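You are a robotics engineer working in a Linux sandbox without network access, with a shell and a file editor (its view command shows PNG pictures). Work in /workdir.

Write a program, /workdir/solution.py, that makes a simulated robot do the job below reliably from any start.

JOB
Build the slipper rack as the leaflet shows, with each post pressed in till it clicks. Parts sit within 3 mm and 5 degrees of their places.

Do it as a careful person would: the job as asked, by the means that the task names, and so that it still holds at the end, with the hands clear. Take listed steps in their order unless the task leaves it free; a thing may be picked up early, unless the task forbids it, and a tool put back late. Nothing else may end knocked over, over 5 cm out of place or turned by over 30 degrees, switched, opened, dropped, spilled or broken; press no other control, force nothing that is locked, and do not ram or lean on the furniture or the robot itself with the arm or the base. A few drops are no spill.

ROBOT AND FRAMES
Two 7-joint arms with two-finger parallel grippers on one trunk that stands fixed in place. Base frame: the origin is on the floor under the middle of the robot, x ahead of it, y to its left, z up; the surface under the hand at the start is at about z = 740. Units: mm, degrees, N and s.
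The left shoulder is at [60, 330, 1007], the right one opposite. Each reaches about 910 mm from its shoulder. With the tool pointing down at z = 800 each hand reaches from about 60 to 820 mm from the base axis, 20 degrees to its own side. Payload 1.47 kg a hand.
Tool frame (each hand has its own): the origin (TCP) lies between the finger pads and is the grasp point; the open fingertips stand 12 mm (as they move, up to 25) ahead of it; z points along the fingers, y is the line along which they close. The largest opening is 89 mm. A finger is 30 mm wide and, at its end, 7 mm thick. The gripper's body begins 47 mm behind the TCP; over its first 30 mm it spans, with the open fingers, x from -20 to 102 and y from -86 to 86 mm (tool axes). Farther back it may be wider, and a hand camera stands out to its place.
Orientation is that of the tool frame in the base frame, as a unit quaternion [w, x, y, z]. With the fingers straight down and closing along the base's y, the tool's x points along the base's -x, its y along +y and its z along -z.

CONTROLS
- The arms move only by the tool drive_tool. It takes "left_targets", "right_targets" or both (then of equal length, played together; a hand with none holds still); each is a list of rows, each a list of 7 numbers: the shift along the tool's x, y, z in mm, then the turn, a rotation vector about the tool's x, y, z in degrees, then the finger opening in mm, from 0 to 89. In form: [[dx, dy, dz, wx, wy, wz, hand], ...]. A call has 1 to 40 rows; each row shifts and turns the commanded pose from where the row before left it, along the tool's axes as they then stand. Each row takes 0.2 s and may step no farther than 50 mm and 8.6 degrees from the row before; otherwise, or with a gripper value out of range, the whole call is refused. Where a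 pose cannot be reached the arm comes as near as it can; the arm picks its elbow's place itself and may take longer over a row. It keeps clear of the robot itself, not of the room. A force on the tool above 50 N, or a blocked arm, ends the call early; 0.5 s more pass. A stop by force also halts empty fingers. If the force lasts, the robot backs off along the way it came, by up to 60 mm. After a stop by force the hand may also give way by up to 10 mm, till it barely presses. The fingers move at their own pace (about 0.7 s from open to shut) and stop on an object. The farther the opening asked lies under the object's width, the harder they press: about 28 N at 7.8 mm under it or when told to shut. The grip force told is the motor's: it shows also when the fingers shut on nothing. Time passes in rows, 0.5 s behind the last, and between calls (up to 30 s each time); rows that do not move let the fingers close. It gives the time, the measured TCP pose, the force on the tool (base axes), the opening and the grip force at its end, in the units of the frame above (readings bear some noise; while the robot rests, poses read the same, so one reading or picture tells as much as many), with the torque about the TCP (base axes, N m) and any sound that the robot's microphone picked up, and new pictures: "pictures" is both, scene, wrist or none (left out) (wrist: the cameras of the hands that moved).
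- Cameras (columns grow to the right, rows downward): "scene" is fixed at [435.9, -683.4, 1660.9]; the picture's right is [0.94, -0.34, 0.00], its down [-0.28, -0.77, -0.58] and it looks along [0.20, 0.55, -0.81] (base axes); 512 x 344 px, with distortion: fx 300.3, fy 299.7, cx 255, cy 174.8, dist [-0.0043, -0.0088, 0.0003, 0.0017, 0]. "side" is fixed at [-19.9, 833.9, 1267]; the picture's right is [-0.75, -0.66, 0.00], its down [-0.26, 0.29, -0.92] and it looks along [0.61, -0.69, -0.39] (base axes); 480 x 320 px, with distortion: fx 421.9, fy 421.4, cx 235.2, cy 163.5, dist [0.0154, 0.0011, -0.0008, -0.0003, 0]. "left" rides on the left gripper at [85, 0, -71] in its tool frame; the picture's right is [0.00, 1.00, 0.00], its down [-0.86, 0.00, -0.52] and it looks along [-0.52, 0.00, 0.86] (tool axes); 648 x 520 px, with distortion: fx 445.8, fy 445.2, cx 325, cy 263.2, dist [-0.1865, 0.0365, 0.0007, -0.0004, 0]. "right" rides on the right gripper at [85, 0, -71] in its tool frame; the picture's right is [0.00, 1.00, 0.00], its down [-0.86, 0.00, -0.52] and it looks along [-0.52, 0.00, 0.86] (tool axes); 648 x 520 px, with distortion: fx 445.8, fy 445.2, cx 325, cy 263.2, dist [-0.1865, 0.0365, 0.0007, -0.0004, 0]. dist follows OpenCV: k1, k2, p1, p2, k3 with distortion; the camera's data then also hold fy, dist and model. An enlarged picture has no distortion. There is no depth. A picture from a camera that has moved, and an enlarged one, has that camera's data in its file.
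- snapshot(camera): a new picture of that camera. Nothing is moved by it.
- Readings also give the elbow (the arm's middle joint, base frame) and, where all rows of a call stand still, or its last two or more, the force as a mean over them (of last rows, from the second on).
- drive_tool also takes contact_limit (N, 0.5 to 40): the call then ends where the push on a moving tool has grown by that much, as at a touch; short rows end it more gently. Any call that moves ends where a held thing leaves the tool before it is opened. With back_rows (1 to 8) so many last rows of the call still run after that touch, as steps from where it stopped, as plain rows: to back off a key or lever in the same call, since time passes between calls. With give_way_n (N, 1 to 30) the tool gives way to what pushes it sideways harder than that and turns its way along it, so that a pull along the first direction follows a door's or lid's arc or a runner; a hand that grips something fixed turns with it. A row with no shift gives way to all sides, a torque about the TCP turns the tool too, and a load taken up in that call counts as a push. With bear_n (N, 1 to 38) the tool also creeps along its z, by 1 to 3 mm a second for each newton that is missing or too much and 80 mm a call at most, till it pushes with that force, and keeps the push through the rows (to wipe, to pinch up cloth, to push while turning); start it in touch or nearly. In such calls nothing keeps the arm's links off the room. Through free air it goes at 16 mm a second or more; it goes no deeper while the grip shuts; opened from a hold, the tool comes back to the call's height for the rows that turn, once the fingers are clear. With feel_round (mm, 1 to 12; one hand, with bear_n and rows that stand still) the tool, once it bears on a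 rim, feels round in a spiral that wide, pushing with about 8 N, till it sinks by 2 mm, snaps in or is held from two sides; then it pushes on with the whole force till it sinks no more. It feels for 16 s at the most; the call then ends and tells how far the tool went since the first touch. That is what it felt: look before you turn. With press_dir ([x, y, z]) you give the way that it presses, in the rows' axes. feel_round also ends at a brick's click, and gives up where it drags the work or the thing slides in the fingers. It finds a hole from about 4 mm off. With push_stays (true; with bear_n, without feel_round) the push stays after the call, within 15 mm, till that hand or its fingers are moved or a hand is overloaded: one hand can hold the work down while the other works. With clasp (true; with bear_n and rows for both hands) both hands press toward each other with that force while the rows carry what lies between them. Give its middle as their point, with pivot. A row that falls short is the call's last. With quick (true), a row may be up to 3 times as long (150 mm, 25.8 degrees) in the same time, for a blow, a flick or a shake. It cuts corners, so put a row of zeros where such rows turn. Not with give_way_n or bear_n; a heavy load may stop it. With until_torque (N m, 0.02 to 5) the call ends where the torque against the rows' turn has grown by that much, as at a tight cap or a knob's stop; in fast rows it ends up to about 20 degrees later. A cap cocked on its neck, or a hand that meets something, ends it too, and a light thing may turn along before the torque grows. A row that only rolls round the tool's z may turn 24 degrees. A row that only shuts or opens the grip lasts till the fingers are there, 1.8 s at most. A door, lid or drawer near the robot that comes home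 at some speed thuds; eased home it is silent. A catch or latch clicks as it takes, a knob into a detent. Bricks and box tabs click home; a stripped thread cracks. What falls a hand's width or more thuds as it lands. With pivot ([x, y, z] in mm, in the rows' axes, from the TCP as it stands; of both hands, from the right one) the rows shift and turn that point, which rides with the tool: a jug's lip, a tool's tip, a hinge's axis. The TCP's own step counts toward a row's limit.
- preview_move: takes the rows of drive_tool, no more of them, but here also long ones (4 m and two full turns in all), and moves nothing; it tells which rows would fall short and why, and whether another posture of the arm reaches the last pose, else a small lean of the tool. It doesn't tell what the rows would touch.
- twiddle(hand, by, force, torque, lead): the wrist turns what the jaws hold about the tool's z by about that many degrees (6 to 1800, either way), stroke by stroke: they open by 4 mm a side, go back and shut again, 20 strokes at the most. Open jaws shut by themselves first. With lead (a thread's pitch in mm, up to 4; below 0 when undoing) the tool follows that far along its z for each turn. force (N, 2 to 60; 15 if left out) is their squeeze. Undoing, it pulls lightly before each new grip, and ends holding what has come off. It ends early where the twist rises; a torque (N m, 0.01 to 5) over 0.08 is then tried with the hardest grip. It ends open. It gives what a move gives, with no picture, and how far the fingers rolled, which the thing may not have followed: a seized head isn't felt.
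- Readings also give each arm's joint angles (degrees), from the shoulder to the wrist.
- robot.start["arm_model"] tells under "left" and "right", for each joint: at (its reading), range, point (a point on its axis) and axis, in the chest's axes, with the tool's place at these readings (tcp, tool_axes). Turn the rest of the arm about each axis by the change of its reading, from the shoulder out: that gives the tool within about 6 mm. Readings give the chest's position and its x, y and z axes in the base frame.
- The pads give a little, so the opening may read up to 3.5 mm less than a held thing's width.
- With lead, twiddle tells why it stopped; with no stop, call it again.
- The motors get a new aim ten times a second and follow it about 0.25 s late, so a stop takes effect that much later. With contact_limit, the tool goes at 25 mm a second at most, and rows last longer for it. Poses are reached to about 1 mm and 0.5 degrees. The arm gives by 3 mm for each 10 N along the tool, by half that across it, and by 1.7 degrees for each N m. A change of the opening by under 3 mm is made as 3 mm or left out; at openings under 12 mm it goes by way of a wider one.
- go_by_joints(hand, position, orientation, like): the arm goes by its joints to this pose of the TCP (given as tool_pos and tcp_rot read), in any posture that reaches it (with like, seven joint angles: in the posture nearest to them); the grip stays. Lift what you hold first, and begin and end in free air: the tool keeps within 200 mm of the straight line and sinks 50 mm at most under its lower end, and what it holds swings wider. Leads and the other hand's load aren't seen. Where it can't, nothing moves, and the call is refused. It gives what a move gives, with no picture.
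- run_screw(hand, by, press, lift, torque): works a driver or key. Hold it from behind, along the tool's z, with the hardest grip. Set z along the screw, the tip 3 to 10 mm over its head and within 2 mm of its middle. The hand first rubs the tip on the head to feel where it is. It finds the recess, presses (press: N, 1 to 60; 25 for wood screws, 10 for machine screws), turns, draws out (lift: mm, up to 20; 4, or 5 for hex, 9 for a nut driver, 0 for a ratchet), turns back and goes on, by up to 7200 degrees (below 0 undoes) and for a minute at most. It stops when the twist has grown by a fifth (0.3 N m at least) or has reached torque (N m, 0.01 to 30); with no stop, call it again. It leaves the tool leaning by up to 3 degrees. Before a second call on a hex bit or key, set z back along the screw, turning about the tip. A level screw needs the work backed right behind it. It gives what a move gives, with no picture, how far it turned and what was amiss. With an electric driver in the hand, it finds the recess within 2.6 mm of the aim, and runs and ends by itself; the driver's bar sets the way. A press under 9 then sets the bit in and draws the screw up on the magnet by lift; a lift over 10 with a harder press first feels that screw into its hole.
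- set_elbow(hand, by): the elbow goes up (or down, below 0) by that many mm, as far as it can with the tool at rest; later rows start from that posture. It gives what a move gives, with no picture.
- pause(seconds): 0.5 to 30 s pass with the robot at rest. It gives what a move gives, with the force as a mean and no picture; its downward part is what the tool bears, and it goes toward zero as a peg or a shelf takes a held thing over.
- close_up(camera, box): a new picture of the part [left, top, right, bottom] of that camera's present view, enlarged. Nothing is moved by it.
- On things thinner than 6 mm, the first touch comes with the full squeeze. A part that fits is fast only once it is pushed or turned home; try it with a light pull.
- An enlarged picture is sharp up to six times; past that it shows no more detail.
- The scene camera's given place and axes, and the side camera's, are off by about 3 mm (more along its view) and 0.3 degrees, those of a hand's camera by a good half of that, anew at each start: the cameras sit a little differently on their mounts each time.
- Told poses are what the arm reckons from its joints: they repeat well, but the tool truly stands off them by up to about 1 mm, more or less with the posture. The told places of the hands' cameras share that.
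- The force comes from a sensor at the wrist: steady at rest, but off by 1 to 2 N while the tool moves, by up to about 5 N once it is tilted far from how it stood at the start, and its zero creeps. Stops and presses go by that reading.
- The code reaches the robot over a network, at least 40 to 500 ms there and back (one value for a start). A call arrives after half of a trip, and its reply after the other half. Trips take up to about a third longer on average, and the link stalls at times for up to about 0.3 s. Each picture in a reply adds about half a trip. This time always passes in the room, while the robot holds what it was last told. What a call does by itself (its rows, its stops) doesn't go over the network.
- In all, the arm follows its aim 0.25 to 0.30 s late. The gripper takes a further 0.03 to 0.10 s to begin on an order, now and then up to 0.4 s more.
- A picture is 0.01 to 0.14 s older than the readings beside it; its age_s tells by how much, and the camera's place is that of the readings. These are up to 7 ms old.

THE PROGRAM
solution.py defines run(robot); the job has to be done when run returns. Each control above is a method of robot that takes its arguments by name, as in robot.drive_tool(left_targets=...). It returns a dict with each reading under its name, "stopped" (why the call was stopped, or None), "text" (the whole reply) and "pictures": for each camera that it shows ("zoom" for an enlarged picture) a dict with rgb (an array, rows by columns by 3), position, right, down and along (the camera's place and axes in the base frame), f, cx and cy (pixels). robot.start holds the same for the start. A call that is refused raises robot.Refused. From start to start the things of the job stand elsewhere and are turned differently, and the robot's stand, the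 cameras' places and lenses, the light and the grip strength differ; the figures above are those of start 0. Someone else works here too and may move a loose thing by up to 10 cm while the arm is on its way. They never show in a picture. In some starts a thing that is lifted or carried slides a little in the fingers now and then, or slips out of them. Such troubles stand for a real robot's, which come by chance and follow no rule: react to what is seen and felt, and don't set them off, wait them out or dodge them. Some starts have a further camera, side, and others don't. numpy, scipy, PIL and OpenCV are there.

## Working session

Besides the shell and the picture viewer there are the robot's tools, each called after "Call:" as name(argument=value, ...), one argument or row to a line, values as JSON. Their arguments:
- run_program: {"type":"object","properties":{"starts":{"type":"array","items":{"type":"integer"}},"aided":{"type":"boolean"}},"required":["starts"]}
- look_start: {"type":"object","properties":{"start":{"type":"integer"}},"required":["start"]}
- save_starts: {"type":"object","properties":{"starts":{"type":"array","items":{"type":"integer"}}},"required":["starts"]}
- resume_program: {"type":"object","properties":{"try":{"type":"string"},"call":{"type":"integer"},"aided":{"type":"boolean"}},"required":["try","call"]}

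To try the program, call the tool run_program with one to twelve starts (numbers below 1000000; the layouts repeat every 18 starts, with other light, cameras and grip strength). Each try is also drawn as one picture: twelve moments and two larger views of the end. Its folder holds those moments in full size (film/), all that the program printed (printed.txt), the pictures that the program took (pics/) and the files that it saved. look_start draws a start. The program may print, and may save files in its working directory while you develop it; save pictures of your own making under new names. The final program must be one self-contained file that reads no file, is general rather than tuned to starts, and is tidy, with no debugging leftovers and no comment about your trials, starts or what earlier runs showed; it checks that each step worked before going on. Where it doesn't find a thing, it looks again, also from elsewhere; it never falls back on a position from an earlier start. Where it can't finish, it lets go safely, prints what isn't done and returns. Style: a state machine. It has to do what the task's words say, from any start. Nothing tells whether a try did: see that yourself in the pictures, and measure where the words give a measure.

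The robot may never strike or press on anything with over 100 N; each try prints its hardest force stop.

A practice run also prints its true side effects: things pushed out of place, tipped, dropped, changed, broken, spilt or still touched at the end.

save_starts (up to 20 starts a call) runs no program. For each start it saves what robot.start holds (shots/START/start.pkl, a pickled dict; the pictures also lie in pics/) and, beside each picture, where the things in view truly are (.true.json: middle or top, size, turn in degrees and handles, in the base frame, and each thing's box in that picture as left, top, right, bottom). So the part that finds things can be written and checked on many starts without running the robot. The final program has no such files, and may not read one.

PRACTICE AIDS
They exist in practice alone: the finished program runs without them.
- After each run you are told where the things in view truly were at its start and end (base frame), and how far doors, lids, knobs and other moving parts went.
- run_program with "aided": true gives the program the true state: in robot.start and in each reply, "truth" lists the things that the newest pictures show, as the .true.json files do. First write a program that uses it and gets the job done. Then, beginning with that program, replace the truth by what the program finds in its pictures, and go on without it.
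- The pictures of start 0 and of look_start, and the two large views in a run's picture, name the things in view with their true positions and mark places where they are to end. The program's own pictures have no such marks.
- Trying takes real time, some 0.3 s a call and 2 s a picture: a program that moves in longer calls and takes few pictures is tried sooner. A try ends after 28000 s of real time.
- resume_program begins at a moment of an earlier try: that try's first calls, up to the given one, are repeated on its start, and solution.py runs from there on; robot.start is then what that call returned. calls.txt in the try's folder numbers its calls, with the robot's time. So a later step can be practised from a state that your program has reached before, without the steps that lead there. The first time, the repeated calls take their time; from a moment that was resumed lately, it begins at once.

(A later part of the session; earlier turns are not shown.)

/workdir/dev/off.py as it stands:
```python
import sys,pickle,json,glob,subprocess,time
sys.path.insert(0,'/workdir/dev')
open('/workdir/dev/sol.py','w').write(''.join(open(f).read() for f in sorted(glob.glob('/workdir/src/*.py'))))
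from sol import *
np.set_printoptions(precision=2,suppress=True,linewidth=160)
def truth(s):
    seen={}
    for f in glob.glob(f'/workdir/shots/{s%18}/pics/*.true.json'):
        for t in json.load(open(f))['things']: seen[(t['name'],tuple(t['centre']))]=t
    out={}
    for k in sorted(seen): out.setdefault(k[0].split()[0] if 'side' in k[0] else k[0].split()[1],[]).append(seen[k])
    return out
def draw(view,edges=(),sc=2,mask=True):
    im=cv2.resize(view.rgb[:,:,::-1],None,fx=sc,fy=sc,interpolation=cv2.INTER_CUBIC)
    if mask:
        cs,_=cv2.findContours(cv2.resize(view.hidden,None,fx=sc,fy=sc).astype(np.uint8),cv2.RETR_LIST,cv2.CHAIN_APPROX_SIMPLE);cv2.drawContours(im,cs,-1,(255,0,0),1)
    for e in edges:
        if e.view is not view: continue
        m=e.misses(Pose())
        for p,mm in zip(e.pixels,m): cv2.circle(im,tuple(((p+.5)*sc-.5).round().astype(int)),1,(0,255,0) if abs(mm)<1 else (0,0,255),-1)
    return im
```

```bash
cd /workdir; cat src/g_builder.py
```

```text
# ---------------------------------------------------------------------------------------------
# The job, as a state machine: each state is a method that returns the next one
# ---------------------------------------------------------------------------------------------

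SURVEY_EYES = {"right": [(610, -420, 1260), (610, -140, 1260)],
               "left": [(580, 170, 1260), (570, 530, 1260), (800, 420, 1200)]}
SURVEY_SHIFTS = [(0, 0, 0), (-70, 90, 0), (60, -90, -20)]
RACK_COLOURS = ["black", "teal", "pink", "cap"]
HOVER = 12.0            # of a part over its seat
MOST_TRIES = 4          # at seating a part, before it is put back
MOST_TROUBLES = 10      # since the last part was built in


class Builder:
    def __init__(self, robot):
        self.left, self.right = Arm(robot, "left"), Arm(robot, "right")
        self.table = None
        self.base = None
        self.site = None        # where the base is to stand
        self.fixtures = []
        self.loose = []
        self.built = {}         # the part in each filled place
        self.unpressed = []     # parts that are in their places, but not known to be home
        self.move = None
        self.calibrated = False
        self.unsure = False     # whether the table has to be looked over again
        self.troubles = 0

    def run(self, state):
        while state:
            try:
                state = state()
            except Trouble as trouble:
                state = self.recover(trouble)

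    # What is where

    def rack(self):
        return [self.base, *self.built.values()] if self.base else []

    def bodies(self, without=None):
        return [body for body in (*self.fixtures, *self.loose, *self.rack()) if body is not without]

    def others(self):
        return self.bodies(self.move.part)

    def side_pieces(self):
        return [part for part in self.loose if part.shape in SIDE_PIECES]

    def wanted(self, shape):
        return sum(place.shape is shape and place not in self.built for place in PLACES)

    def shift_rack(self, motion):
        for body in self.rack():
            body.pose = motion @ body.pose

    def use(self, arm):
        """Gets the other arm out of the way."""
        (self.right if arm is self.left else self.left).park(self.bodies())
        return arm

    def go_on(self):
        if self.unsure:
            return self.survey
        if self.move and self.move.part in self.unpressed:
            return self.press
        return self.choose if self.built else self.arrange

    # States that prepare the work

    def survey(self):
        """Looks over the whole table, from other spots after each trouble, and finds the kit."""
        shift = SURVEY_SHIFTS[self.troubles % len(SURVEY_SHIFTS)]
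        views = []
        for arm in (self.right, self.left):
            self.use(arm).park(self.bodies())
            for eye in SURVEY_EYES[arm.side]:
                arm.travel(arm.within_reach(eye_at(np.add(eye, shift))), self.bodies(), OPEN)
                views.append(arm.look())
        self.take_stock(views)
        missing = [shape.name for shape in TOPS if sum(part.shape is shape for part in self.loose) < self.wanted(shape)]
        if missing and self.troubles < len(SURVEY_SHIFTS):
            raise Trouble(f"a {missing[0]} is not to be seen")
        self.unsure = False
        return self.go_on

    def take_stock(self, views):
        top = TopView(views, 18)
        if not self.built:
            self.table = TopView(views, 0).table()
        self.take_stock_of_rack(views, top)
        if not self.built:
            holders = find(views, top, HOLDER, "wood", self.table, 1, 0.4)
            rows = find(views, top, ROD_ROW, "steel", self.table, 1, 0.5)
            if not (holders and rows):
                raise Trouble("the posts and rods are not to be seen")
            self.fixtures = [holders[0], Body(CRADLE, rows[0].pose)]
        holder, cradle = self.fixtures[:2]
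        posts = [Body(POST, holder.pose @ Pose(slot)) for slot in HOLDER_SLOTS]
        rods = [Body(ROD, cradle.pose @ Pose(slot)) for slot in CRADLE_SLOTS]
        self.loose = [post for post in posts if presence(views, post, "cap", self.rack()) > 0.55]
        self.loose += [rod for rod in rods if presence(views, Body(ROD_SHINE, rod.pose), "steel", self.rack()) > 0.5]
        blanked = [view.without([*self.rack(), *self.loose]) for view in views]
        top = TopView(blanked, 18)
        for shape in SIDE_PIECES:
            self.loose += find(blanked, top, shape, shape.name, self.table, self.wanted(shape), 0.5)
        if not self.built:
            self.fixtures += find_leaflet(views, self.table, self.bodies())

    def take_stock_of_rack(self, views, top):
        found = [base.pose for base in find(views, top, BASE, "black", self.table, 1, 0.3 if self.built else 0.6)]
        if not self.built and found:
            self.base = Body(BASE, found[0])
            return
        if self.built:
            last = self.base.pose
            for pose in (last, *(level(pose.p, last.yaw + wrap(pose.yaw - last.yaw, 180)) for pose in found)):
                rack = [body.moved(pose @ last.inverse()) for body in self.rack()]
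                fit = Fit(best_views(views, pose.p), rack, RACK_COLOURS, pose, FLAT)
                if fit.good(0.55):
                    self.shift_rack(fit.pose @ last.inverse())
                    return
        raise Trouble("the base is not to be seen")

    def arrange(self):
        """Clears a site that both arms reach, and takes the base there."""
        if self.site is None:
            movable = [piece for piece in self.side_pieces() if can_take(self.left, piece, self.bodies())]
            fixed = [body for body in self.bodies(self.base) if body not in movable]
            self.site = choose_site(self.left, self.right, self.table, self.base, fixed, movable)
        base = Body(BASE, self.site)
        rack = [base, *(place.moved(self.site) for place in PLACES)]
        for piece in self.side_pieces():
            in_the_way = (footprint([piece], 14) & footprint([base], 0)).any()
            if in_the_way or can_take(self.left, piece, [piece]) and not can_take(self.left, piece, [piece, *rack]):
                self.move = self.plan_aside(piece)
                if self.move:
                    return self.locate
                if in_the_way:
                    self.site = None
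                    raise Trouble(f"a {piece.shape.name} is in the base's way")
        off = self.site.inverse() @ self.base.pose
        if length(off.p) > 14 or abs(wrap(off.yaw, 180)) > 5:
            for arm in (self.left, self.right):
                self.move = plan_move(arm, self.base, alike(BASE, self.site), self.bodies(self.base))
                if self.move:
                    return self.locate
            self.site = None
            raise Trouble("the base cannot be taken to its site")
        return self.choose if self.calibrated else self.calibrate

    def spare_spots(self, piece):
        site = self.base.pose if self.built else self.site
        taken = [*self.bodies(piece), Body(Shape("site", [Box((-205, 205), (-130, 130), (0, 1))]), site)]
        return spare_spots(self.left, self.table, taken, site)

    def plan_aside(self, piece):
        for spot in self.spare_spots(piece):
            move = plan_move(self.left, piece, alike(BASE, spot), self.bodies(piece))
            if move:
                return move
        return None

    def calibrate(self):
        """Works out how the hands' cameras sit, from views of the base from all round."""
        middle = self.base.pose.p
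        for arm in (self.left, self.right):
            self.use(arm)
            outward = arm.outward(middle)
            poses = [Pose(middle + 70 * direction(outward + twist) + height * Z, hand_frame(outward + twist))
                     for twist, height in ((-100, 250), (0, 170), (100, 250))]
            poses += [eye_at(middle + height * Z, outward) for height in (300, 480)]
            views = []
            for pose in poses:
                arm.travel(arm.within_reach(pose), self.bodies(), OPEN)
                views.append(arm.look())
            calibration, share = calibrate(views, self.base.pose)
            if share < 0.6:
                raise Trouble("the base is not where it was")
            arm.calibration = calibration
        self.calibrated = True
        return self.survey

    def choose(self):
        """Picks the next place to fill, in the leaflet's order, and the part and the grasp for it."""
        places = next((step for step in STEPS if any(place not in self.built for place in step)), None)
        if places is None:
            return self.inspect
        places = [place for place in places if place not in self.built]
        shape = places[0].shape
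        arm = self.right if shape is ROD else self.left
        parts = sorted((part for part in self.loose if part.shape is shape), key=self.urgency)
        for part, place in itertools.product(parts, places):
            self.move = plan_move(arm, part, alike(shape, self.base.pose @ place.pose), self.bodies(part), shape is ROD)
            if self.move:
                self.move.place, self.move.goal = place, self.base.pose.inverse() @ self.move.goal
                return self.locate
        for part in parts if shape in SIDE_PIECES else ():
            self.move = self.plan_aside(part)
            if self.move:
                return self.locate
        raise Trouble(f"no {shape.name} can be taken to its place")

    def urgency(self, part):
        """Lowest for the parts that would hinder the next steps most."""
        hindered = [piece.pose.p for piece in self.loose if piece.shape is TEAL and part.shape is POST]
        return min([length(part.pose.p - self.base.pose.p) - 100, *(length(part.pose.p - p) for p in hindered)])

    # States that move one part

    def locate(self):
        """Measures the part from just above, with the hand turned as it will take it."""
        move, part = self.move, self.move.part
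        arm = self.use(move.arm)
        grasp = part.pose @ move.grasp
        if part.shape is ROD:
            eye = self.over_rod_end(grasp, part.pose)
        elif part.shape is BASE:
            eye = grasp @ Pose((70, 0, -250))
        else:
            eye = backed_off(grasp, 55 if part.shape is POST else 75)
        arm.travel(arm.within_reach(eye), self.bodies(), open_for(part.shape))
        view = arm.look()
        colours = {POST: ["wood", "cap"], ROD: ["steel"], BASE: ["black"], TEAL: ["teal"], PINK: ["pink"]}[part.shape]
        spreads = {POST: (3, 3, 0, 0, 0, 0.3), ROD: (0, 3, 0, 0, 0, 0.1)}.get(part.shape, FLAT)
        group = [part]
        if part.shape is POST:
            group = [body for body in (*self.fixtures, *self.loose) if body.shape in (HOLDER, POST)]
        looks = [Body(ROD_SHINE, part.pose)] if part.shape is ROD else group
        fit = Fit([view], looks, colours, part.pose, spreads, [body for body in self.bodies() if body not in group], 22)
        if not fit.good(0.5, 25):
            raise Trouble(f"the {part.shape.name} is not where it was")
        for body in group:
            body.pose = fit.motion @ body.pose
        if part.shape is ROD:
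            part.pose = by_its_end(view, part.pose)
        if part.shape in SIDE_PIECES and notch_contrast([view], part.pose) < 0:
            part.pose = part.pose @ level((0, 0, 0), 180)
            self.troubles += 1
            return self.go_on if self.troubles <= MOST_TROUBLES else self.give_up
        move.home = part.pose
        return self.grasp

    @staticmethod
    def over_rod_end(hand, rod):
        """The hand shifted to where its camera has a rod's nearer end in view."""
        end = rod.p - ROD_HALF * rod.R[:, 0] * np.sign(rod.R[:, 0] @ hand.R[:, 0])
        return Pose(end - hand.R @ (25, 0, 85), hand.R)

    def grasp(self):
        move, arm, part = self.move, self.move.arm, self.move.part
        grasp = part.pose @ move.grasp
        arm.travel(backed_off(grasp, 50), self.bodies(), open_for(part.shape))
        if not arm.feel(grasp, 8, 4.0) and length(arm.pose.p - grasp.p) > 3:
            arm.slide(backed_off(arm.pose, 50))
            raise Trouble(f"the fingers met something on the way to the {part.shape.name}")
        arm.set_grip(SHUT)
        if abs(arm.opening - GRIPS[part.shape][2]) > 3.5:
            arm.set_grip(open_for(part.shape))
            arm.slide(backed_off(arm.pose, 50))
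            raise Trouble(f"the fingers missed the {part.shape.name}")
        arm.held = Body(part.shape, move.hold)
        arm.slide(arm.pose.shifted(40 * Z), step=8.0)
        return self.find_rack if move.place else self.set_down

    def set_down(self):
        """Stands the held part on the table, or back in its holder."""
        move, arm, part = self.move, self.move.arm, self.move.part
        goal = move.goal @ arm.held.pose.inverse()
        if part.shape not in (POST, ROD):
            half = part.shape.skin[:, 0].max()
            arm.travel(arm.within_reach(goal.shifted(goal.R @ (half - 75, 55, 0) + (half + 60) * Z)), self.others())
            view = arm.look()
            view = view.without([arm.held.moved(view.tool)], 25).without(self.others(), 8)
            if is_taken(view, Body(part.shape, move.goal), self.table):
                raise Trouble(f"something lies where the {part.shape.name} is to stand")
        arm.travel(goal.shifted(55 * Z), self.others())
        if arm.feel(goal.shifted(8 * Z), 7, 4.0):
            arm.feel(goal.shifted(-3 * Z), 6, 1.5)
        if arm.pose.p[2] > goal.p[2] + 12:
            raise Trouble(f"something is under the {part.shape.name}")
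        part.pose = move.goal
        self.let_go(arm)
        return self.go_on

    @staticmethod
    def let_go(arm):
        opening, arm.held = open_for(arm.held.shape), None
        arm.set_grip(opening)
        arm.rise(45)

    def find_rack(self):
        """Measures the whole rack from above, since pressing shifts it and someone may have moved it."""
        move, arm = self.move, self.move.arm
        hand = self.base.pose @ move.goal @ arm.held.pose.inverse()
        top = skins(self.rack())[:, 2].max()
        eye = backed_off(Pose(self.base.pose.p + (top - TABLE_Z) / 2 * Z, hand.R), 260)
        arm.travel(arm.within_reach(eye.shifted(max(0, top + 130 - eye.p[2]) * Z)), self.others())
        view = arm.look()
        view = view.without([arm.held.moved(view.tool)], 10)
        fit = Fit([view], self.rack(), RACK_COLOURS, self.base.pose, (6, 6, 0, 0, 0, 2), reach=14)
        if not fit.good(0.5):
            raise Trouble("the rack is not where it was")
        self.shift_rack(fit.motion)
        return self.align

    def align(self):
        """Measures the held part and its seat in one picture, from close beside the seat."""
        move, arm, shape = self.move, self.move.arm, self.move.part.shape
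        seat = self.base.pose @ move.goal
        hand = seat @ arm.held.pose.inverse()
        if shape is ROD:
            eye = self.over_rod_end(hand, seat)
        else:
            aside = hand.R[:, 1] * np.sign(hand.R[:, 1] @ (self.base.pose.p - seat.p)) * (-34 if shape is POST else 45)
            eye = hand.shifted(aside + (DEPTHS[shape] + HOVER + 4) * Z)
        arm.travel(arm.within_reach(eye), self.others())
        view = arm.look()
        held = self.measure_held(arm, view)
        fit = Fit([view], self.rack(), RACK_COLOURS, Pose(seat.p, self.base.pose.R), (3, 3, 0, 0, 0, 0.3), [held], 14)
        if not fit.good(0.4, 25):
            raise Trouble("the rack is not where it was")
        self.shift_rack(fit.motion)
        return self.insert

    def measure_held(self, arm, view):
        held = arm.held.moved(view.tool)
        if held.shape is not ROD:
            colours = ["cap", "black"] if held.shape is POST else [held.shape.name]
            tilt = 3.0 if self.move.tries else 0.3
            fit = Fit([view], [held], colours, view.tool, (0.8, 0.5, 4, 0.15, tilt, 0.1), reach=30)
            if fit.good(0.4, 20):
                held = held.moved(fit.motion)
                arm.held = held.moved(view.tool.inverse())
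        return held

    def insert(self):
        """Lowers the held part onto its seat, and lets the chamfers lead it in."""
        move, arm, shape = self.move, self.move.arm, self.move.part.shape
        seat = self.base.pose @ move.goal
        hand, depth = seat @ arm.held.pose.inverse(), DEPTHS[shape]
        over = hand.shifted((depth + HOVER) * Z)
        arm.slide(Pose(np.r_[over.p[:2], max(over.p[2], arm.pose.p[2])], over.R), over, step=16.0)
        arm.slide(hand.shifted((depth + 6) * Z), step=3.0)
        arm.clicked = False
        arm.follow(arm.trace([hand.shifted((depth + 4) * Z), hand.shifted(-2 * Z)], 2.0), contact_limit=4)
        for _ in range(3):
            before = arm.pose.p[2]
            if before - hand.p[2] < 4:
                break
            arm.bear(9, 4)
            if before - arm.pose.p[2] < 0.5:
                break
        if shape is ROD and arm.pose.p[2] - hand.p[2] > 2:
            arm.wiggle(3 * seat.R[:, 0])
        if arm.force[2] > 3:
            arm.bear(1, 3)
        if arm.pose.p[2] - hand.p[2] > depth - 7 and shape is not ROD:
            arm.slide(over)
            move.tries += 1
            if move.tries < MOST_TRIES:
                return self.align
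            raise Trouble(f"the {shape.name} does not go in")
        move.part.pose = seat
        self.loose.remove(move.part)
        self.built[move.place] = move.part
        self.unpressed.append(move.part)
        self.let_go(arm)
        return self.press

    def take_out(self, place):
        """Counts the part in a place as loose again."""
        part = self.built.pop(place)
        self.unpressed = [other for other in self.unpressed if other is not part]
        self.loose.append(part)

    def press(self):
        """Presses the part home with the shut fingertips, a post until it clicks, and feels how high it stands."""
        move, arm, part = self.move, self.move.arm, self.move.part
        touch = plan_press(arm, part, self.bodies())
        arm.travel(touch.shifted(22 * Z), self.bodies(), SHUT)
        arm.slide(touch.shifted(12 * Z))
        unloaded = arm.force
        if arm.feel(touch.shifted(-6 * Z), 5, 1.5) and (arm.force - unloaded)[2] < 2:
            self.take_out(move.place)
            raise Trouble(f"the {part.shape.name} is not in its place")
        if part.shape is POST:
            for force in (26, 38, 38, 38):
                if not arm.clicked:
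                    arm.bear(force, 5)
            if not arm.clicked:
                arm.call([np.r_[-Z @ arm.told.R, 0, 0, 0]] * 5)
        else:
            arm.bear(10, 5)
        proud = arm.pose.p[2] - touch.p[2]
        arm.bear(1, 6 if part.shape is POST else 3)
        arm.rise(25)
        move.tries += 1
        if arm.clicked if part.shape is POST else proud < 3:
            self.unpressed.remove(part)
            self.troubles = 0
            return self.choose
        if move.tries > MOST_TRIES:
            return self.choose if proud < 3 else self.give_up
        if proud < 3:
            return self.press
        self.take_out(move.place)
        part.pose = part.pose.shifted(proud * Z)
        return self.grasp

    # States after a trouble

    def recover(self, trouble):
        print(f"Trouble: {trouble}.")
        self.troubles += 1
        self.unsure = True
        if self.troubles > MOST_TROUBLES + 2:
            return self.report
        return self.give_up if self.troubles > MOST_TROUBLES else self.withdraw

    def withdraw(self):
        """Lifts a hand that is low. What it holds is put back, so that the table can be looked over again."""
        for arm in (self.left, self.right):
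            if arm.pose.p[2] < 1050:
                arm.rise(60)
        return self.put_back if self.move and self.move.arm.held else self.survey

    def put_back(self):
        move, arm, part = self.move, self.move.arm, self.move.part
        spots = [move.home]
        if part.shape is BASE:
            spots += alike(BASE, self.site)
        elif part.shape in SIDE_PIECES:
            spots += [pose for spot in self.spare_spots(part) for pose in alike(BASE, spot)]
        obstacles = skins(self.others())
        spots = [spot for spot in spots if can_release(arm, arm.held, spot, obstacles)] or spots
        move.place, move.goal = None, spots[move.returns % len(spots)]
        move.returns += 1
        return self.set_down

    # Ends

    def inspect(self):
        """Looks whether the top tier lies as it should."""
        arm = self.use(self.right)
        arm.travel(arm.within_reach(eye_at(self.base.pose.p + 560 * Z, arm.outward(self.base.pose.p))),
                   self.bodies(), OPEN)
        view = arm.look()
        fit = Fit([view], self.rack(), RACK_COLOURS, self.base.pose, FLAT, reach=14)
        if not fit.good(0.5):
            raise Trouble("the rack is not where it was")
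        self.shift_rack(fit.motion)
        for place in STEPS[-1]:
            if presence([view], Body(ROD_SHINE, self.built[place].pose), "steel", ()) < 0.3:
                self.take_out(place)
                raise Trouble("a rod has left its place")
        return self.finish

    def give_up(self):
        """Lowers what a hand still holds until it rests, and lets go of it."""
        for arm in (self.left, self.right):
            if arm.held:
                arm.feel(arm.pose.shifted((TABLE_Z - arm.pose.p[2]) * Z), 5, 5.0)
                self.let_go(arm)
        return self.finish

    def finish(self):
        for arm in (self.right, self.left):
            arm.park(self.bodies())
        return self.report

    def report(self):
        undone = [f"{self.wanted(shape)} x {shape.name} not in place" for shape in TOPS if self.wanted(shape)]
        undone += [f"a {part.shape.name} not pressed home" for part in self.unpressed]
        print("Not done: " + ", ".join(undone) + "." if undone else "The rack is built.")


def run(robot):
    builder = Builder(robot)
    builder.run(builder.survey)
```

```bash
cd /workdir; cat dev/devlog.py build.py resume.py dev/st.py dev/rv.py; ls dev runs runs/020* | head -120
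```

```text
# ---- development logging ----
import pickle,re,time as _time,traceback
_LOG=open('log.txt','w');_V=[];_S={'t':0,'n':0,'state':''}
np.set_printoptions(precision=1,suppress=True,linewidth=200)
def log(*a): print(*a,file=_LOG,flush=True)
def _pp(P):
    h,l=heading_and_lean(P.R) if P.R[2,2]<0 else (P.yaw,turn_onto(Z,P.R[:,2]));return '%s h%.1f l%.1f'%(P.p,h,length(l))
_order=Arm.order
def order(self,control,**k):
    def c(**kk):
        rep=control(**kk);_S['n']+=1;_S['t']=rep['t'];_S['rep']=rep;return rep
    try: return _order(self,c,**k)
    finally:
        rep=_S['rep']
        ex=[l[:42] if "force on the tool changed" in l else l[:260] for l in rep['text'].split('\n') if not l.startswith(('left_','right_','chest','t:','left joints','right joints')) and l.strip()]
        log('    #%d %s n%d'%(_S['n'],self.side[0],len(k.get(self.side+'_targets',()))),_pp(self.pose),'F',self.force,'w',self.opening,'J',*[round(x) for x in rep[self.side+'_joint angles']],ex or '')
Arm.order=order
_pres=presence
def presence(views,body,*a):
    r=_pres(views,body,*a);_S.setdefault('pres',[]).append('%s%.2f'%(body.shape.name[0],r));return r
_look=Arm.look
def look(self):
    v=_look(self);b=_S['B']
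    _V.append(dict(state=_S['state'],side=self.side,pic=_S['rep']['pictures'][self.side],opening=round(self.opening),usual=self.table_colour,cal=(self.calibration.mount.p,self.calibration.mount.R,self.calibration.tilt),
        bodies=[(x.shape.name,x.pose.p,x.pose.R,x in b.rack(),b.move is not None and x is b.move.part) for x in b.bodies() if x.shape.name!='leaflet'],held=self.held and (self.held.shape.name,self.held.pose.p,self.held.pose.R),truth=_S['rep'].get('truth')))
    v.index=len(_V)-1;return v
Arm.look=look
_fit=Fit.__init__
def fit(self,views,bodies,colours,*a,**k):
    _fit(self,views,bodies,colours,*a,**k)
    log('   fit v%s %s %s'%([getattr(v,'index',None) for v in views],bodies[0].shape.name,'+'.join(colours)),self.change,'share %.2f n %d'%(self.share,self.matched),_pp(self.pose))
Fit.__init__=fit
_cal=calibrate
def calibrate(views,base):
    c,s=_cal(views,base);log('   cal',c.mount.p,turn_vector(CAMERA_MOUNT.R.T@c.mount.R)*10,turn_vector(c.tilt)*10,'share %.2f'%s);return c,s
import io,base64,zlib
_ST=[]
def _names():
    d={k:v for k,v in globals().items() if isinstance(v,Shape)}
    d.update({'P%d'%i:p for i,p in enumerate(PLACES)});return d
def _dump(b):
    ids={id(v):k for k,v in _names().items()};ids[id(b.left.robot)]='robot'
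    ids.update({id(v):'C'+k for k,v in globals().items() if isinstance(v,type) and v.__module__==__name__})
    class P(pickle.Pickler):
        def persistent_id(_,o): return ids.get(id(o))
    f=io.BytesIO();P(f,2).dump(b);return zlib.compress(f.getvalue())
def _load(data,robot):
    d=_names();d['robot']=robot
    class U(pickle.Unpickler):
        def persistent_load(_,k): return d[k] if k in d else globals()[k[1:]]
    return U(io.BytesIO(zlib.decompress(data))).load()
def _wrap(name):
    f=getattr(Builder,name)
    def g(self,*a):
        if _S.get('pres'): log('   presence',*_S.pop('pres'))
        _S['state']=name;_S['B']=self;m=self.move
        if name!='recover': _ST.append((_S['n'],name,_dump(self)))
        log('>',name,'t',_S['t'],'call',_S['n'],*(a or ()),*([m.part.shape.name,m.part.pose.p,'->',m.goal.p] if m and name in('locate',) else []))
        return f(self,*a)
    setattr(Builder,name,g)
for _n in 'survey arrange calibrate choose locate grasp set_down align insert press recover finish search inspect give_up find_rack put_back withdraw report'.split():
    if hasattr(Builder,_n): _wrap(_n)
_run=run
def run(robot):
    try:
        if '_RESUME' in globals():
            _S['n'],name,data=_RESUME;b=_load(data,robot);_S['B']=b
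            if 'experiment' in globals(): experiment(b)
            else: b.run(getattr(b,name))
        else: _run(robot)
    except Exception: log(traceback.format_exc());print('CRASH',traceback.format_exc()[-300:])
    finally: pickle.dump(_V,open('views.pkl','wb'));pickle.dump(_ST,open('states.pkl','wb'))
import glob,sys
src=''.join(open(f).read() for f in sorted(glob.glob('/workdir/src/*.py')))
open('/workdir/dev/sol.py','w').write(src)
extra=''.join('\n\n'+open(f).read() for f in sys.argv[1:])
open('/workdir/solution.py','w').write(src.rstrip()+'\n'+extra)
# resume.py run call [state] [extra files]: build solution.py that resumes from the saved state
import sys,pickle,subprocess
run,call=sys.argv[1],int(sys.argv[2]);extra=[a for a in sys.argv[3:] if a.endswith('.py')];name=[a for a in sys.argv[3:] if not a.endswith('.py')]
st=[s for s in pickle.load(open(f'runs/{run}/states.pkl','rb')) if s[0]==call and (not name or s[1]==name[0])]
print([s[:2] for s in st])
open('dev/_resume.py','w').write('_RESUME=%r\n'%(st[0],))
subprocess.run(['python','build.py','dev/devlog.py','dev/_resume.py',*extra])
from off import *
import io,zlib,sol
def names():
    d={k:v for k,v in vars(sol).items() if isinstance(v,Shape)}
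    d.update({'P%d'%i:p for i,p in enumerate(PLACES)});d['robot']=None;return d
def states(run): return pickle.load(open(f'/workdir/runs/{run}/states.pkl','rb'))
def builder(data):
    d=names()
    class U(pickle.Unpickler):
        def persistent_load(_,k): return d[k] if k in d else getattr(sol,k[1:])
    return U(io.BytesIO(zlib.decompress(data))).load()
from off import *
SH={s.name:s for s in(BASE,POST,ROD,TEAL,PINK,HOLDER,CRADLE)}
def load(run):
    out=[];usual={}
    for d in pickle.load(open(f'/workdir/runs/{run}/views.pkl','rb')):
        if d.get('usual') is not None: usual[d['side']]=d['usual']
        c=Calibration();c.mount=Pose(d['cal'][0],d['cal'][1]);c.tilt=d['cal'][2]
        v=View(d['pic'],c,d['opening'],usual.get(d['side']));usual.setdefault(d['side'],d.get('usual') if d.get('usual') is not None else v.table_colour);v.state=d['state'];v.side=d['side'];v.truth=d.get('truth');v.cal=c
        v.bodies=[Body(SH[n],Pose(p,R)) for n,p,R,_,_ in d['bodies']]
        v.rack=[b for b,x in zip(v.bodies,d['bodies']) if x[3]];v.part=next((b for b,x in zip(v.bodies,d['bodies']) if x[4]),None)
        v.held=d['held'] and Body(SH[d['held'][0]],v.tool@Pose(*d['held'][1:]));out.append(v)
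    return out
def overlay(v,sc=1):
    im=draw(v,(),sc,False).copy();bs=[b for b in v.bodies if not(v.held and b is v.part)]+([v.held] if v.held else [])
    for b in bs:
        for c in b.shape.colours-{None}:
            for p in v.outline(b,c,bs)[1]: im[tuple(((p[::-1]+.5)*sc-.5).round().astype(int))]=(0,255,255) if b is v.held or b is v.part else (255,0,0)
    return im
def sheet(ims,cols,out='/workdir/v/a.png'):
    while len(ims)%cols: ims.append(ims[0]*0)
    cv2.imwrite(out,np.vstack([np.hstack(ims[i:i+cols]) for i in range(0,len(ims),cols)]))
if __name__=='__main__':
    # rv.py cols scale run:idx ...
    ims=[];cache={}
    for a in sys.argv[3:]:
        r,ix=a.split(':')
        if r not in cache: cache[r]=load(r)
        for i in ix.split(','):
            v=cache[r][int(i)];im=overlay(v,float(sys.argv[2]));cv2.putText(im,f'{r} {i} {v.state}',(3,14),0,.5,(0,255,255),1);ims.append(im)
    sheet(ims,int(sys.argv[1]))
dev:
_resume.py
devlog.py
e9.py
lay.py
lib0.py
lib1.py
off.py
rv.py
sol.py
st.py
t1.py
t10.py
t11.py
t12.py
t13.py
t14.py
t15.py
t16.py
t17.py
t18.py
t19.py
t2.py
t20.py
t3.py
t4.py
t5.py
t6.py
t7.py
t8.py
t9.py
tools.py
vw.py
x1.py

runs:
002_start1
003_start1
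004_start1
005_start1
006_start1
007_start0
007_start2
007_start3
007_start4
007_start5
007_start6
008_start0
008_start12
008_start15
008_start17
008_start5
008_start7
008_start8
008_start9
009_start17
010_start17
010_start7
011_start17
011_start7
012_start17
012_start7
013_start17
013_start7
014_start17
015_start7
016_start18
016_start19
016_start20
016_start21
016_start22
016_start23
016_start24
016_start26
016_start27
017_start27
018_start27
019_start28
019_start29
019_start30
019_start31
019_start32
019_start33
019_start34
019_start35
019_start36
019_start42
019_start44
019_start45
020_start46
020_start47
020_start48
020_start49
020_start50
020_start51
020_start52
020_start53
020_start54
020_start55
020_start61
020_start62

runs/020_start46:
calls.txt
film
film.png
log.txt
pics
printed.txt
solution.py
states.pkl
views.pkl

runs/020_start47:
calls.txt
film
film.png
log.txt
pics
printed.txt
```

View /workdir/runs/020_start54/film.png

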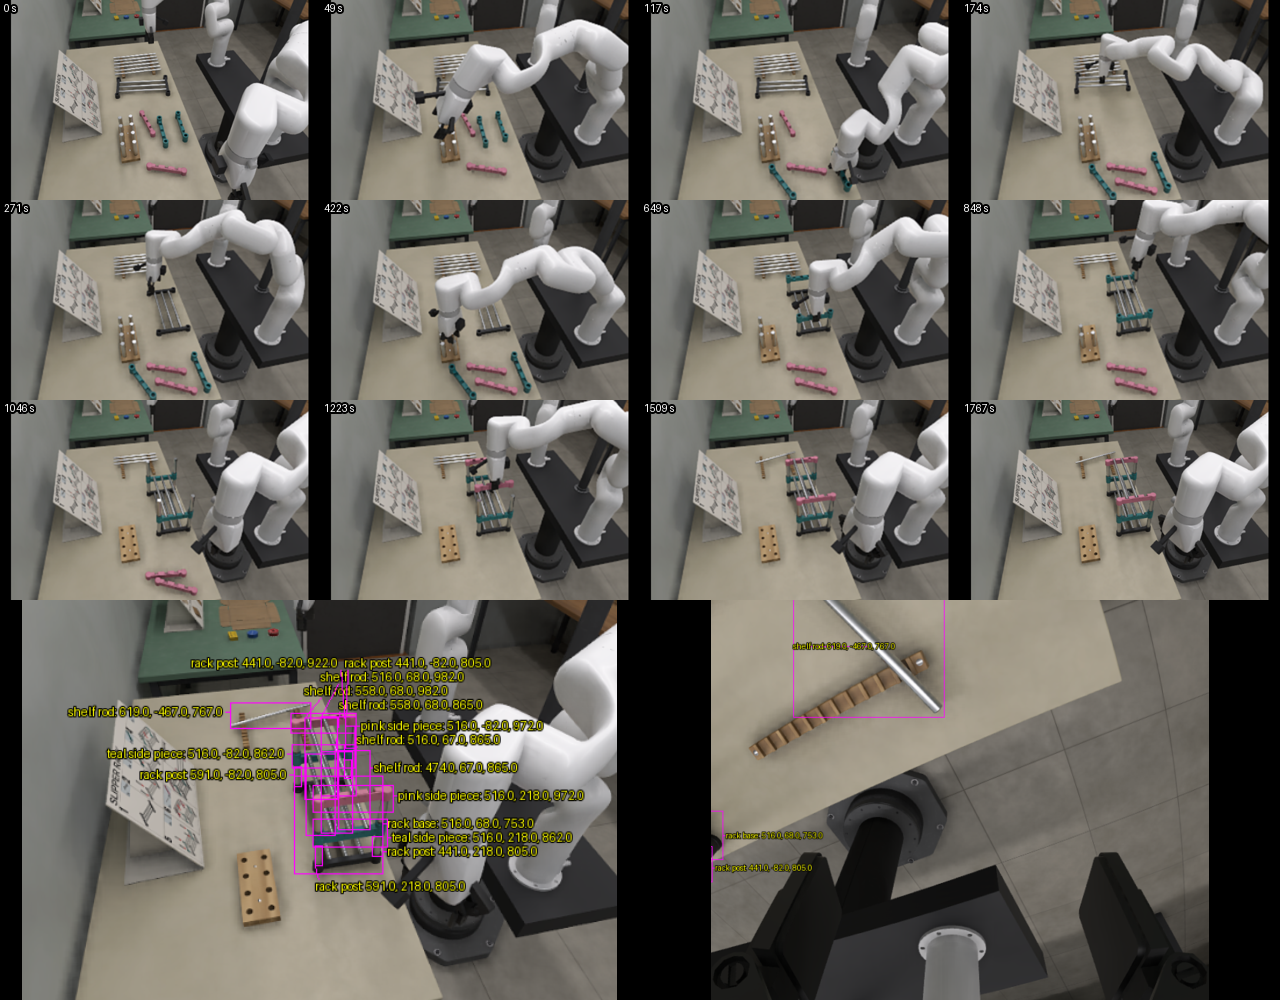

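```bash
cd /workdir; cat runs/020_start54/printed.txt; grep -v '#' runs/020_start54/log.txt | grep -n -B6 -A3 'recover' | cut -c1-170 | head -120
```

```text
Trouble: the base slipped out of the fingers.
Trouble: the pink slipped out of the fingers.
Trouble: the pink slipped out of the fingers.
Trouble: the rod slipped out of the fingers.
Trouble: a rod is not to be seen.
Trouble: a rod is not to be seen.
Trouble: no rod can be taken to its place.
Trouble: no rod can be taken to its place.
Trouble: no rod can be taken to its place.
Trouble: no rod can be taken to its place.
Trouble: no rod can be taken to its place.
Trouble: no rod can be taken to its place.
Trouble: no rod can be taken to its place.
Trouble: no rod can be taken to its place.
Not done: 1 x rod not in place.
24-> set_down t 139.1 call 53
25-> arrange t 155.4 call 60
26-> locate t 155.4 call 60 base [ 620.8 -155.   740. ] -> [516.  66. 740.]
27-   fit v[11] base black [-0.1 -0.6  0.   0.   0.   0.2 -0.2] share 0.97 n 88 [ 621.  -154.4  740. ] h173.5 l0.0
28-> grasp t 164.7 call 63
29-> set_down t 174.4 call 67
30:> recover t 176.1 call 68 the base slipped out of the fingers
31-> withdraw t 176.1 call 68
32-> survey t 177.9 call 69
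33-   fit v[13] base black [ 0.2 -0.3  0.   0.   0.  -0.8 -0.3] share 0.99 n 263 [ 617.8 -151.7  740. ] h173.2 l0.0
--
199-> press t 1013.9 call 434
200-> choose t 1025.0 call 440
201-> locate t 1025.0 call 440 pink [599.3 418.  740. ] -> [-150.    0.  218.]
202-   fit v[73] pink pink [ 0.2 -0.7  0.   0.   0.   0.   0. ] share 0.88 n 335 [599.3 418.8 740. ] h159.6 l0.0
203-> grasp t 1030.5 call 442
204-> find_rack t 1039.0 call 446
205:> recover t 1040.6 call 447 the pink slipped out of the fingers
206-> withdraw t 1040.6 call 447
207-> survey t 1042.4 call 448
208-   fit v[74] base black [-9.4 -7.   0.   0.   0.   0.6 -0.3] share 0.16 n 38 [ 801.  -571.4  740. ] h90.6 l0.0
--
225-> insert t 1118.7 call 477
226-> press t 1129.5 call 482
227-> choose t 1140.3 call 488
228-> locate t 1140.3 call 488 pink [605.9 443.6 740. ] -> [150.   0. 218.]
229-   fit v[83] pink pink [-0.1  0.2  0.   0.   0.   0.   0.1] share 0.89 n 336 [605.9 443.4 740. ] h173.6 l0.0
230-> grasp t 1147.9 call 490
231:> recover t 1156.2 call 494 the pink slipped out of the fingers
232-> withdraw t 1156.2 call 494
233-> survey t 1158.0 call 495
234-   fit v[84] base black [-10.2  -7.8   0.    0.    0.    0.3  -0. ] share 0.14 n 33 [ 799.8 -572.2  740. ] h90.3 l0.0
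--
268-> press t 1348.0 call 575
269-> choose t 1358.9 call 581
270-> locate t 1358.9 call 581 rod [ 625.3 -495.   762. ] -> [  0.   42.  241.5]
271-   fit v[98] rod steel [ 0.   1.9  0.   0.   0.  -0.  -0.1] share 0.89 n 54 [ 625.3 -493.1  762. ] h0.1 l0.0
272-> grasp t 1366.2 call 583
273-> find_rack t 1375.6 call 587
274:> recover t 1379.1 call 588 the rod slipped out of the fingers
275-> withdraw t 1379.1 call 588
276-> survey t 1379.1 call 588
277-   fit v[99] base black [-8.6 -8.   0.   0.   0.   0.4 -1. ] share 0.17 n 40 [ 798.  -570.6  740. ] h90.4 l0.0
278-   fit v[100] base black+teal+pink+cap [ 0.3  0.2  0.   0.   0.  -0.1  0. ] share 0.84 n 513 [515.5  67.3 740. ] h90.0 l0.0
279-   presence p0.00 p0.00 p0.00 p0.00 p0.00 p0.00 p0.00 p0.00 r0.15 r0.27 r0.00 r0.00 r0.00 r0.00
280:> recover t 1414.2 call 603 a rod is not to be seen
281-> withdraw t 1414.2 call 603
282-> survey t 1414.2 call 603
283-   fit v[106] base black [ 3.   3.3  0.   0.   0.   0.2 -0.2] share 0.58 n 133 [516.7  67.  740. ] h90.2 l0.0
284-   fit v[106] base black+teal+pink+cap [ 0.  -1.   0.   0.   0.   0.2 -0.2] share 0.81 n 298 [516.5  67.3 740. ] h90.2 l0.0
285-   presence p0.00 p0.16 p0.20 p0.00 p0.00 p0.00 p0.00 p0.18 r0.14 r0.26 r0.01 r0.00 r0.00 r0.00
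286:> recover t 1451.3 call 616 a rod is not to be seen
287-> withdraw t 1451.3 call 616
288-> survey t 1451.3 call 616
289-   fit v[111] base black [ 2.5  0.6  0.   0.   0.   0.3 -0.4] share 0.29 n 60 [517.4  66.5 740. ] h90.3 l0.0
290-   fit v[111] base black+teal+pink+cap [ 1.1 -0.1  0.   0.   0.   0.2  0. ] share 0.59 n 353 [516.6  68.4 740. ] h90.4 l0.0
291-   presence p0.00 p0.00 p0.00 p0.00 p0.00 p0.11 p0.00 p0.00 r0.17 r0.18 r0.01 r0.00 r0.00 r0.00
292-> choose t 1487.7 call 629
293:> recover t 1487.7 call 629 no rod can be taken to its place
294-> withdraw t 1487.7 call 629
295-> survey t 1487.7 call 629
296-   fit v[114] base black [-9.3  1.9  0.   0.   0.   0.5 -0.4] share 0.16 n 40 [ 790.1 -571.3  740. ] h90.5 l0.0
297-   fit v[115] base black+teal+pink+cap [-1.2  1.3  0.   0.   0.  -0.4 -0. ] share 0.81 n 496 [515.3  67.2 740. ] h90.0 l0.0
298-   presence p0.00 p0.00 p0.00 p0.00 p0.00 p0.00 p0.00 p0.00 r0.13 r0.17 r0.00 r0.00 r0.00 r0.00
299-> choose t 1526.6 call 644
300:> recover t 1526.6 call 644 no rod can be taken to its place
301-> withdraw t 1526.6 call 644
302-> survey t 1526.6 call 644
303-   fit v[121] base black [ 3.   3.2  0.   0.   0.   0.3 -0.1] share 0.57 n 132 [516.8  67.  740. ] h90.3 l0.0
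304-   fit v[121] base black+teal+pink+cap [ 0.  -1.4  0.   0.   0.   0.2 -0.2] share 0.80 n 288 [516.7  67.2 740. ] h90.2 l0.0
305-   presence p0.00 p0.16 p0.23 p0.00 p0.00 p0.00 p0.00 p0.18 r0.13 r0.29 r0.01 r0.00 r0.00 r0.00
306-> choose t 1565.4 call 659
307:> recover t 1565.4 call 659 no rod can be taken to its place
308-> withdraw t 1565.4 call 659
309-> survey t 1565.4 call 659
310-   fit v[126] base black [ 2.6  1.   0.   0.   0.   0.3 -0.2] share 0.28 n 57 [517.   66.6 740. ] h90.3 l0.0
311-   fit v[126] base black+teal+pink+cap [1.2 0.2 0.  0.  0.  0.2 0.1] share 0.61 n 353 [516.5  68.4 740. ] h90.4 l0.0
312-   presence p0.00 p0.00 p0.00 p0.00 p0.00 p0.11 p0.00 p0.00 r0.18 r0.19 r0.01 r0.00 r0.00 r0.00
313-> choose t 1605.5 call 675
314:> recover t 1605.5 call 675 no rod can be taken to its place
315-> withdraw t 1605.5 call 675
316-> survey t 1605.5 call 675
317-   fit v[129] base black [-10.4   0.9   0.    0.    0.    0.1   0.3] share 0.15 n 40 [ 571.1 -572.4  740. ] h90.1 l0.0
318-   fit v[130] base black+teal+pink+cap [-1.4  0.9  0.   0.   0.  -0.4 -0. ] share 0.83 n 505 [515.6  67.  740. ] h90.0 l0.0
319-   presence p0.00 p0.00 p0.00 p0.00 p0.00 p0.00 p0.00 p0.00 r0.14 r0.20 r0.00 r0.00 r0.00 r0.00
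320-> choose t 1641.8 call 688
321:> recover t 1641.8 call 688 no rod can be taken to its place
322-> withdraw t 1641.8 call 688
323-> survey t 1641.8 call 688
324-   fit v[136] base black [ 3.1  3.2  0.   0.   0.   0.2 -0.1] share 0.57 n 131 [516.8  67.1 740. ] h90.2 l0.0
325-   fit v[136] base black+teal+pink+cap [ 0.3 -1.1  0.   0.   0.   0.2 -0.2] share 0.80 n 295 [516.7  67.3 740. ] h90.2 l0.0
326-   presence p0.00 p0.16 p0.29 p0.00 p0.00 p0.00 p0.00 p0.18 r0.14 r0.26 r0.01 r0.00 r0.00 r0.00
327-> choose t 1679.8 call 703
328:> recover t 1679.8 call 703 no rod can be taken to its place
329-> withdraw t 1679.8 call 703
330-> survey t 1679.8 call 703
331-   fit v[141] base black [ 3.   1.   0.   0.   0.   0.2 -0.2] share 0.28 n 56 [517.  67. 740.] h90.2 l0.0
332-   fit v[141] base black+teal+pink+cap [1.1 0.1 0.  0.  0.  0.2 0.1] share 0.63 n 369 [516.5  68.4 740. ] h90.5 l0.0
333-   presence p0.00 p0.00 p0.00 p0.00 p0.00 p0.11 p0.00 p0.00 r0.16 r0.18 r0.00 r0.00 r0.00 r0.00
334-> choose t 1721.2 call 720
335:> recover t 1721.2 call 720 no rod can be taken to its place
336-> withdraw t 1721.2 call 720
337-> survey t 1721.2 call 720
338-   fit v[144] base black [-10.    2.9   0.    0.    0.   -0.1   0.1] share 0.14 n 38 [ 571.1 -572.   740. ] h89.9 l0.0
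339-   fit v[145] base black+teal+pink+cap [-1.4  1.   0.   0.   0.  -0.4  0. ] share 0.82 n 500 [515.5  67.  740. ] h90.0 l0.0
340-   presence p0.00 p0.00 p0.00 p0.00 p0.00 p0.00 p0.00 p0.00 r0.14 r0.28 r0.00 r0.00 r0.00 r0.00
341-> choose t 1760.3 call 734
342:> recover t 1760.3 call 734 no rod can be taken to its place
343-> give_up t 1760.3 call 734
344-> finish t 1760.3 call 734
345-> report t 1767.1 call 736
```

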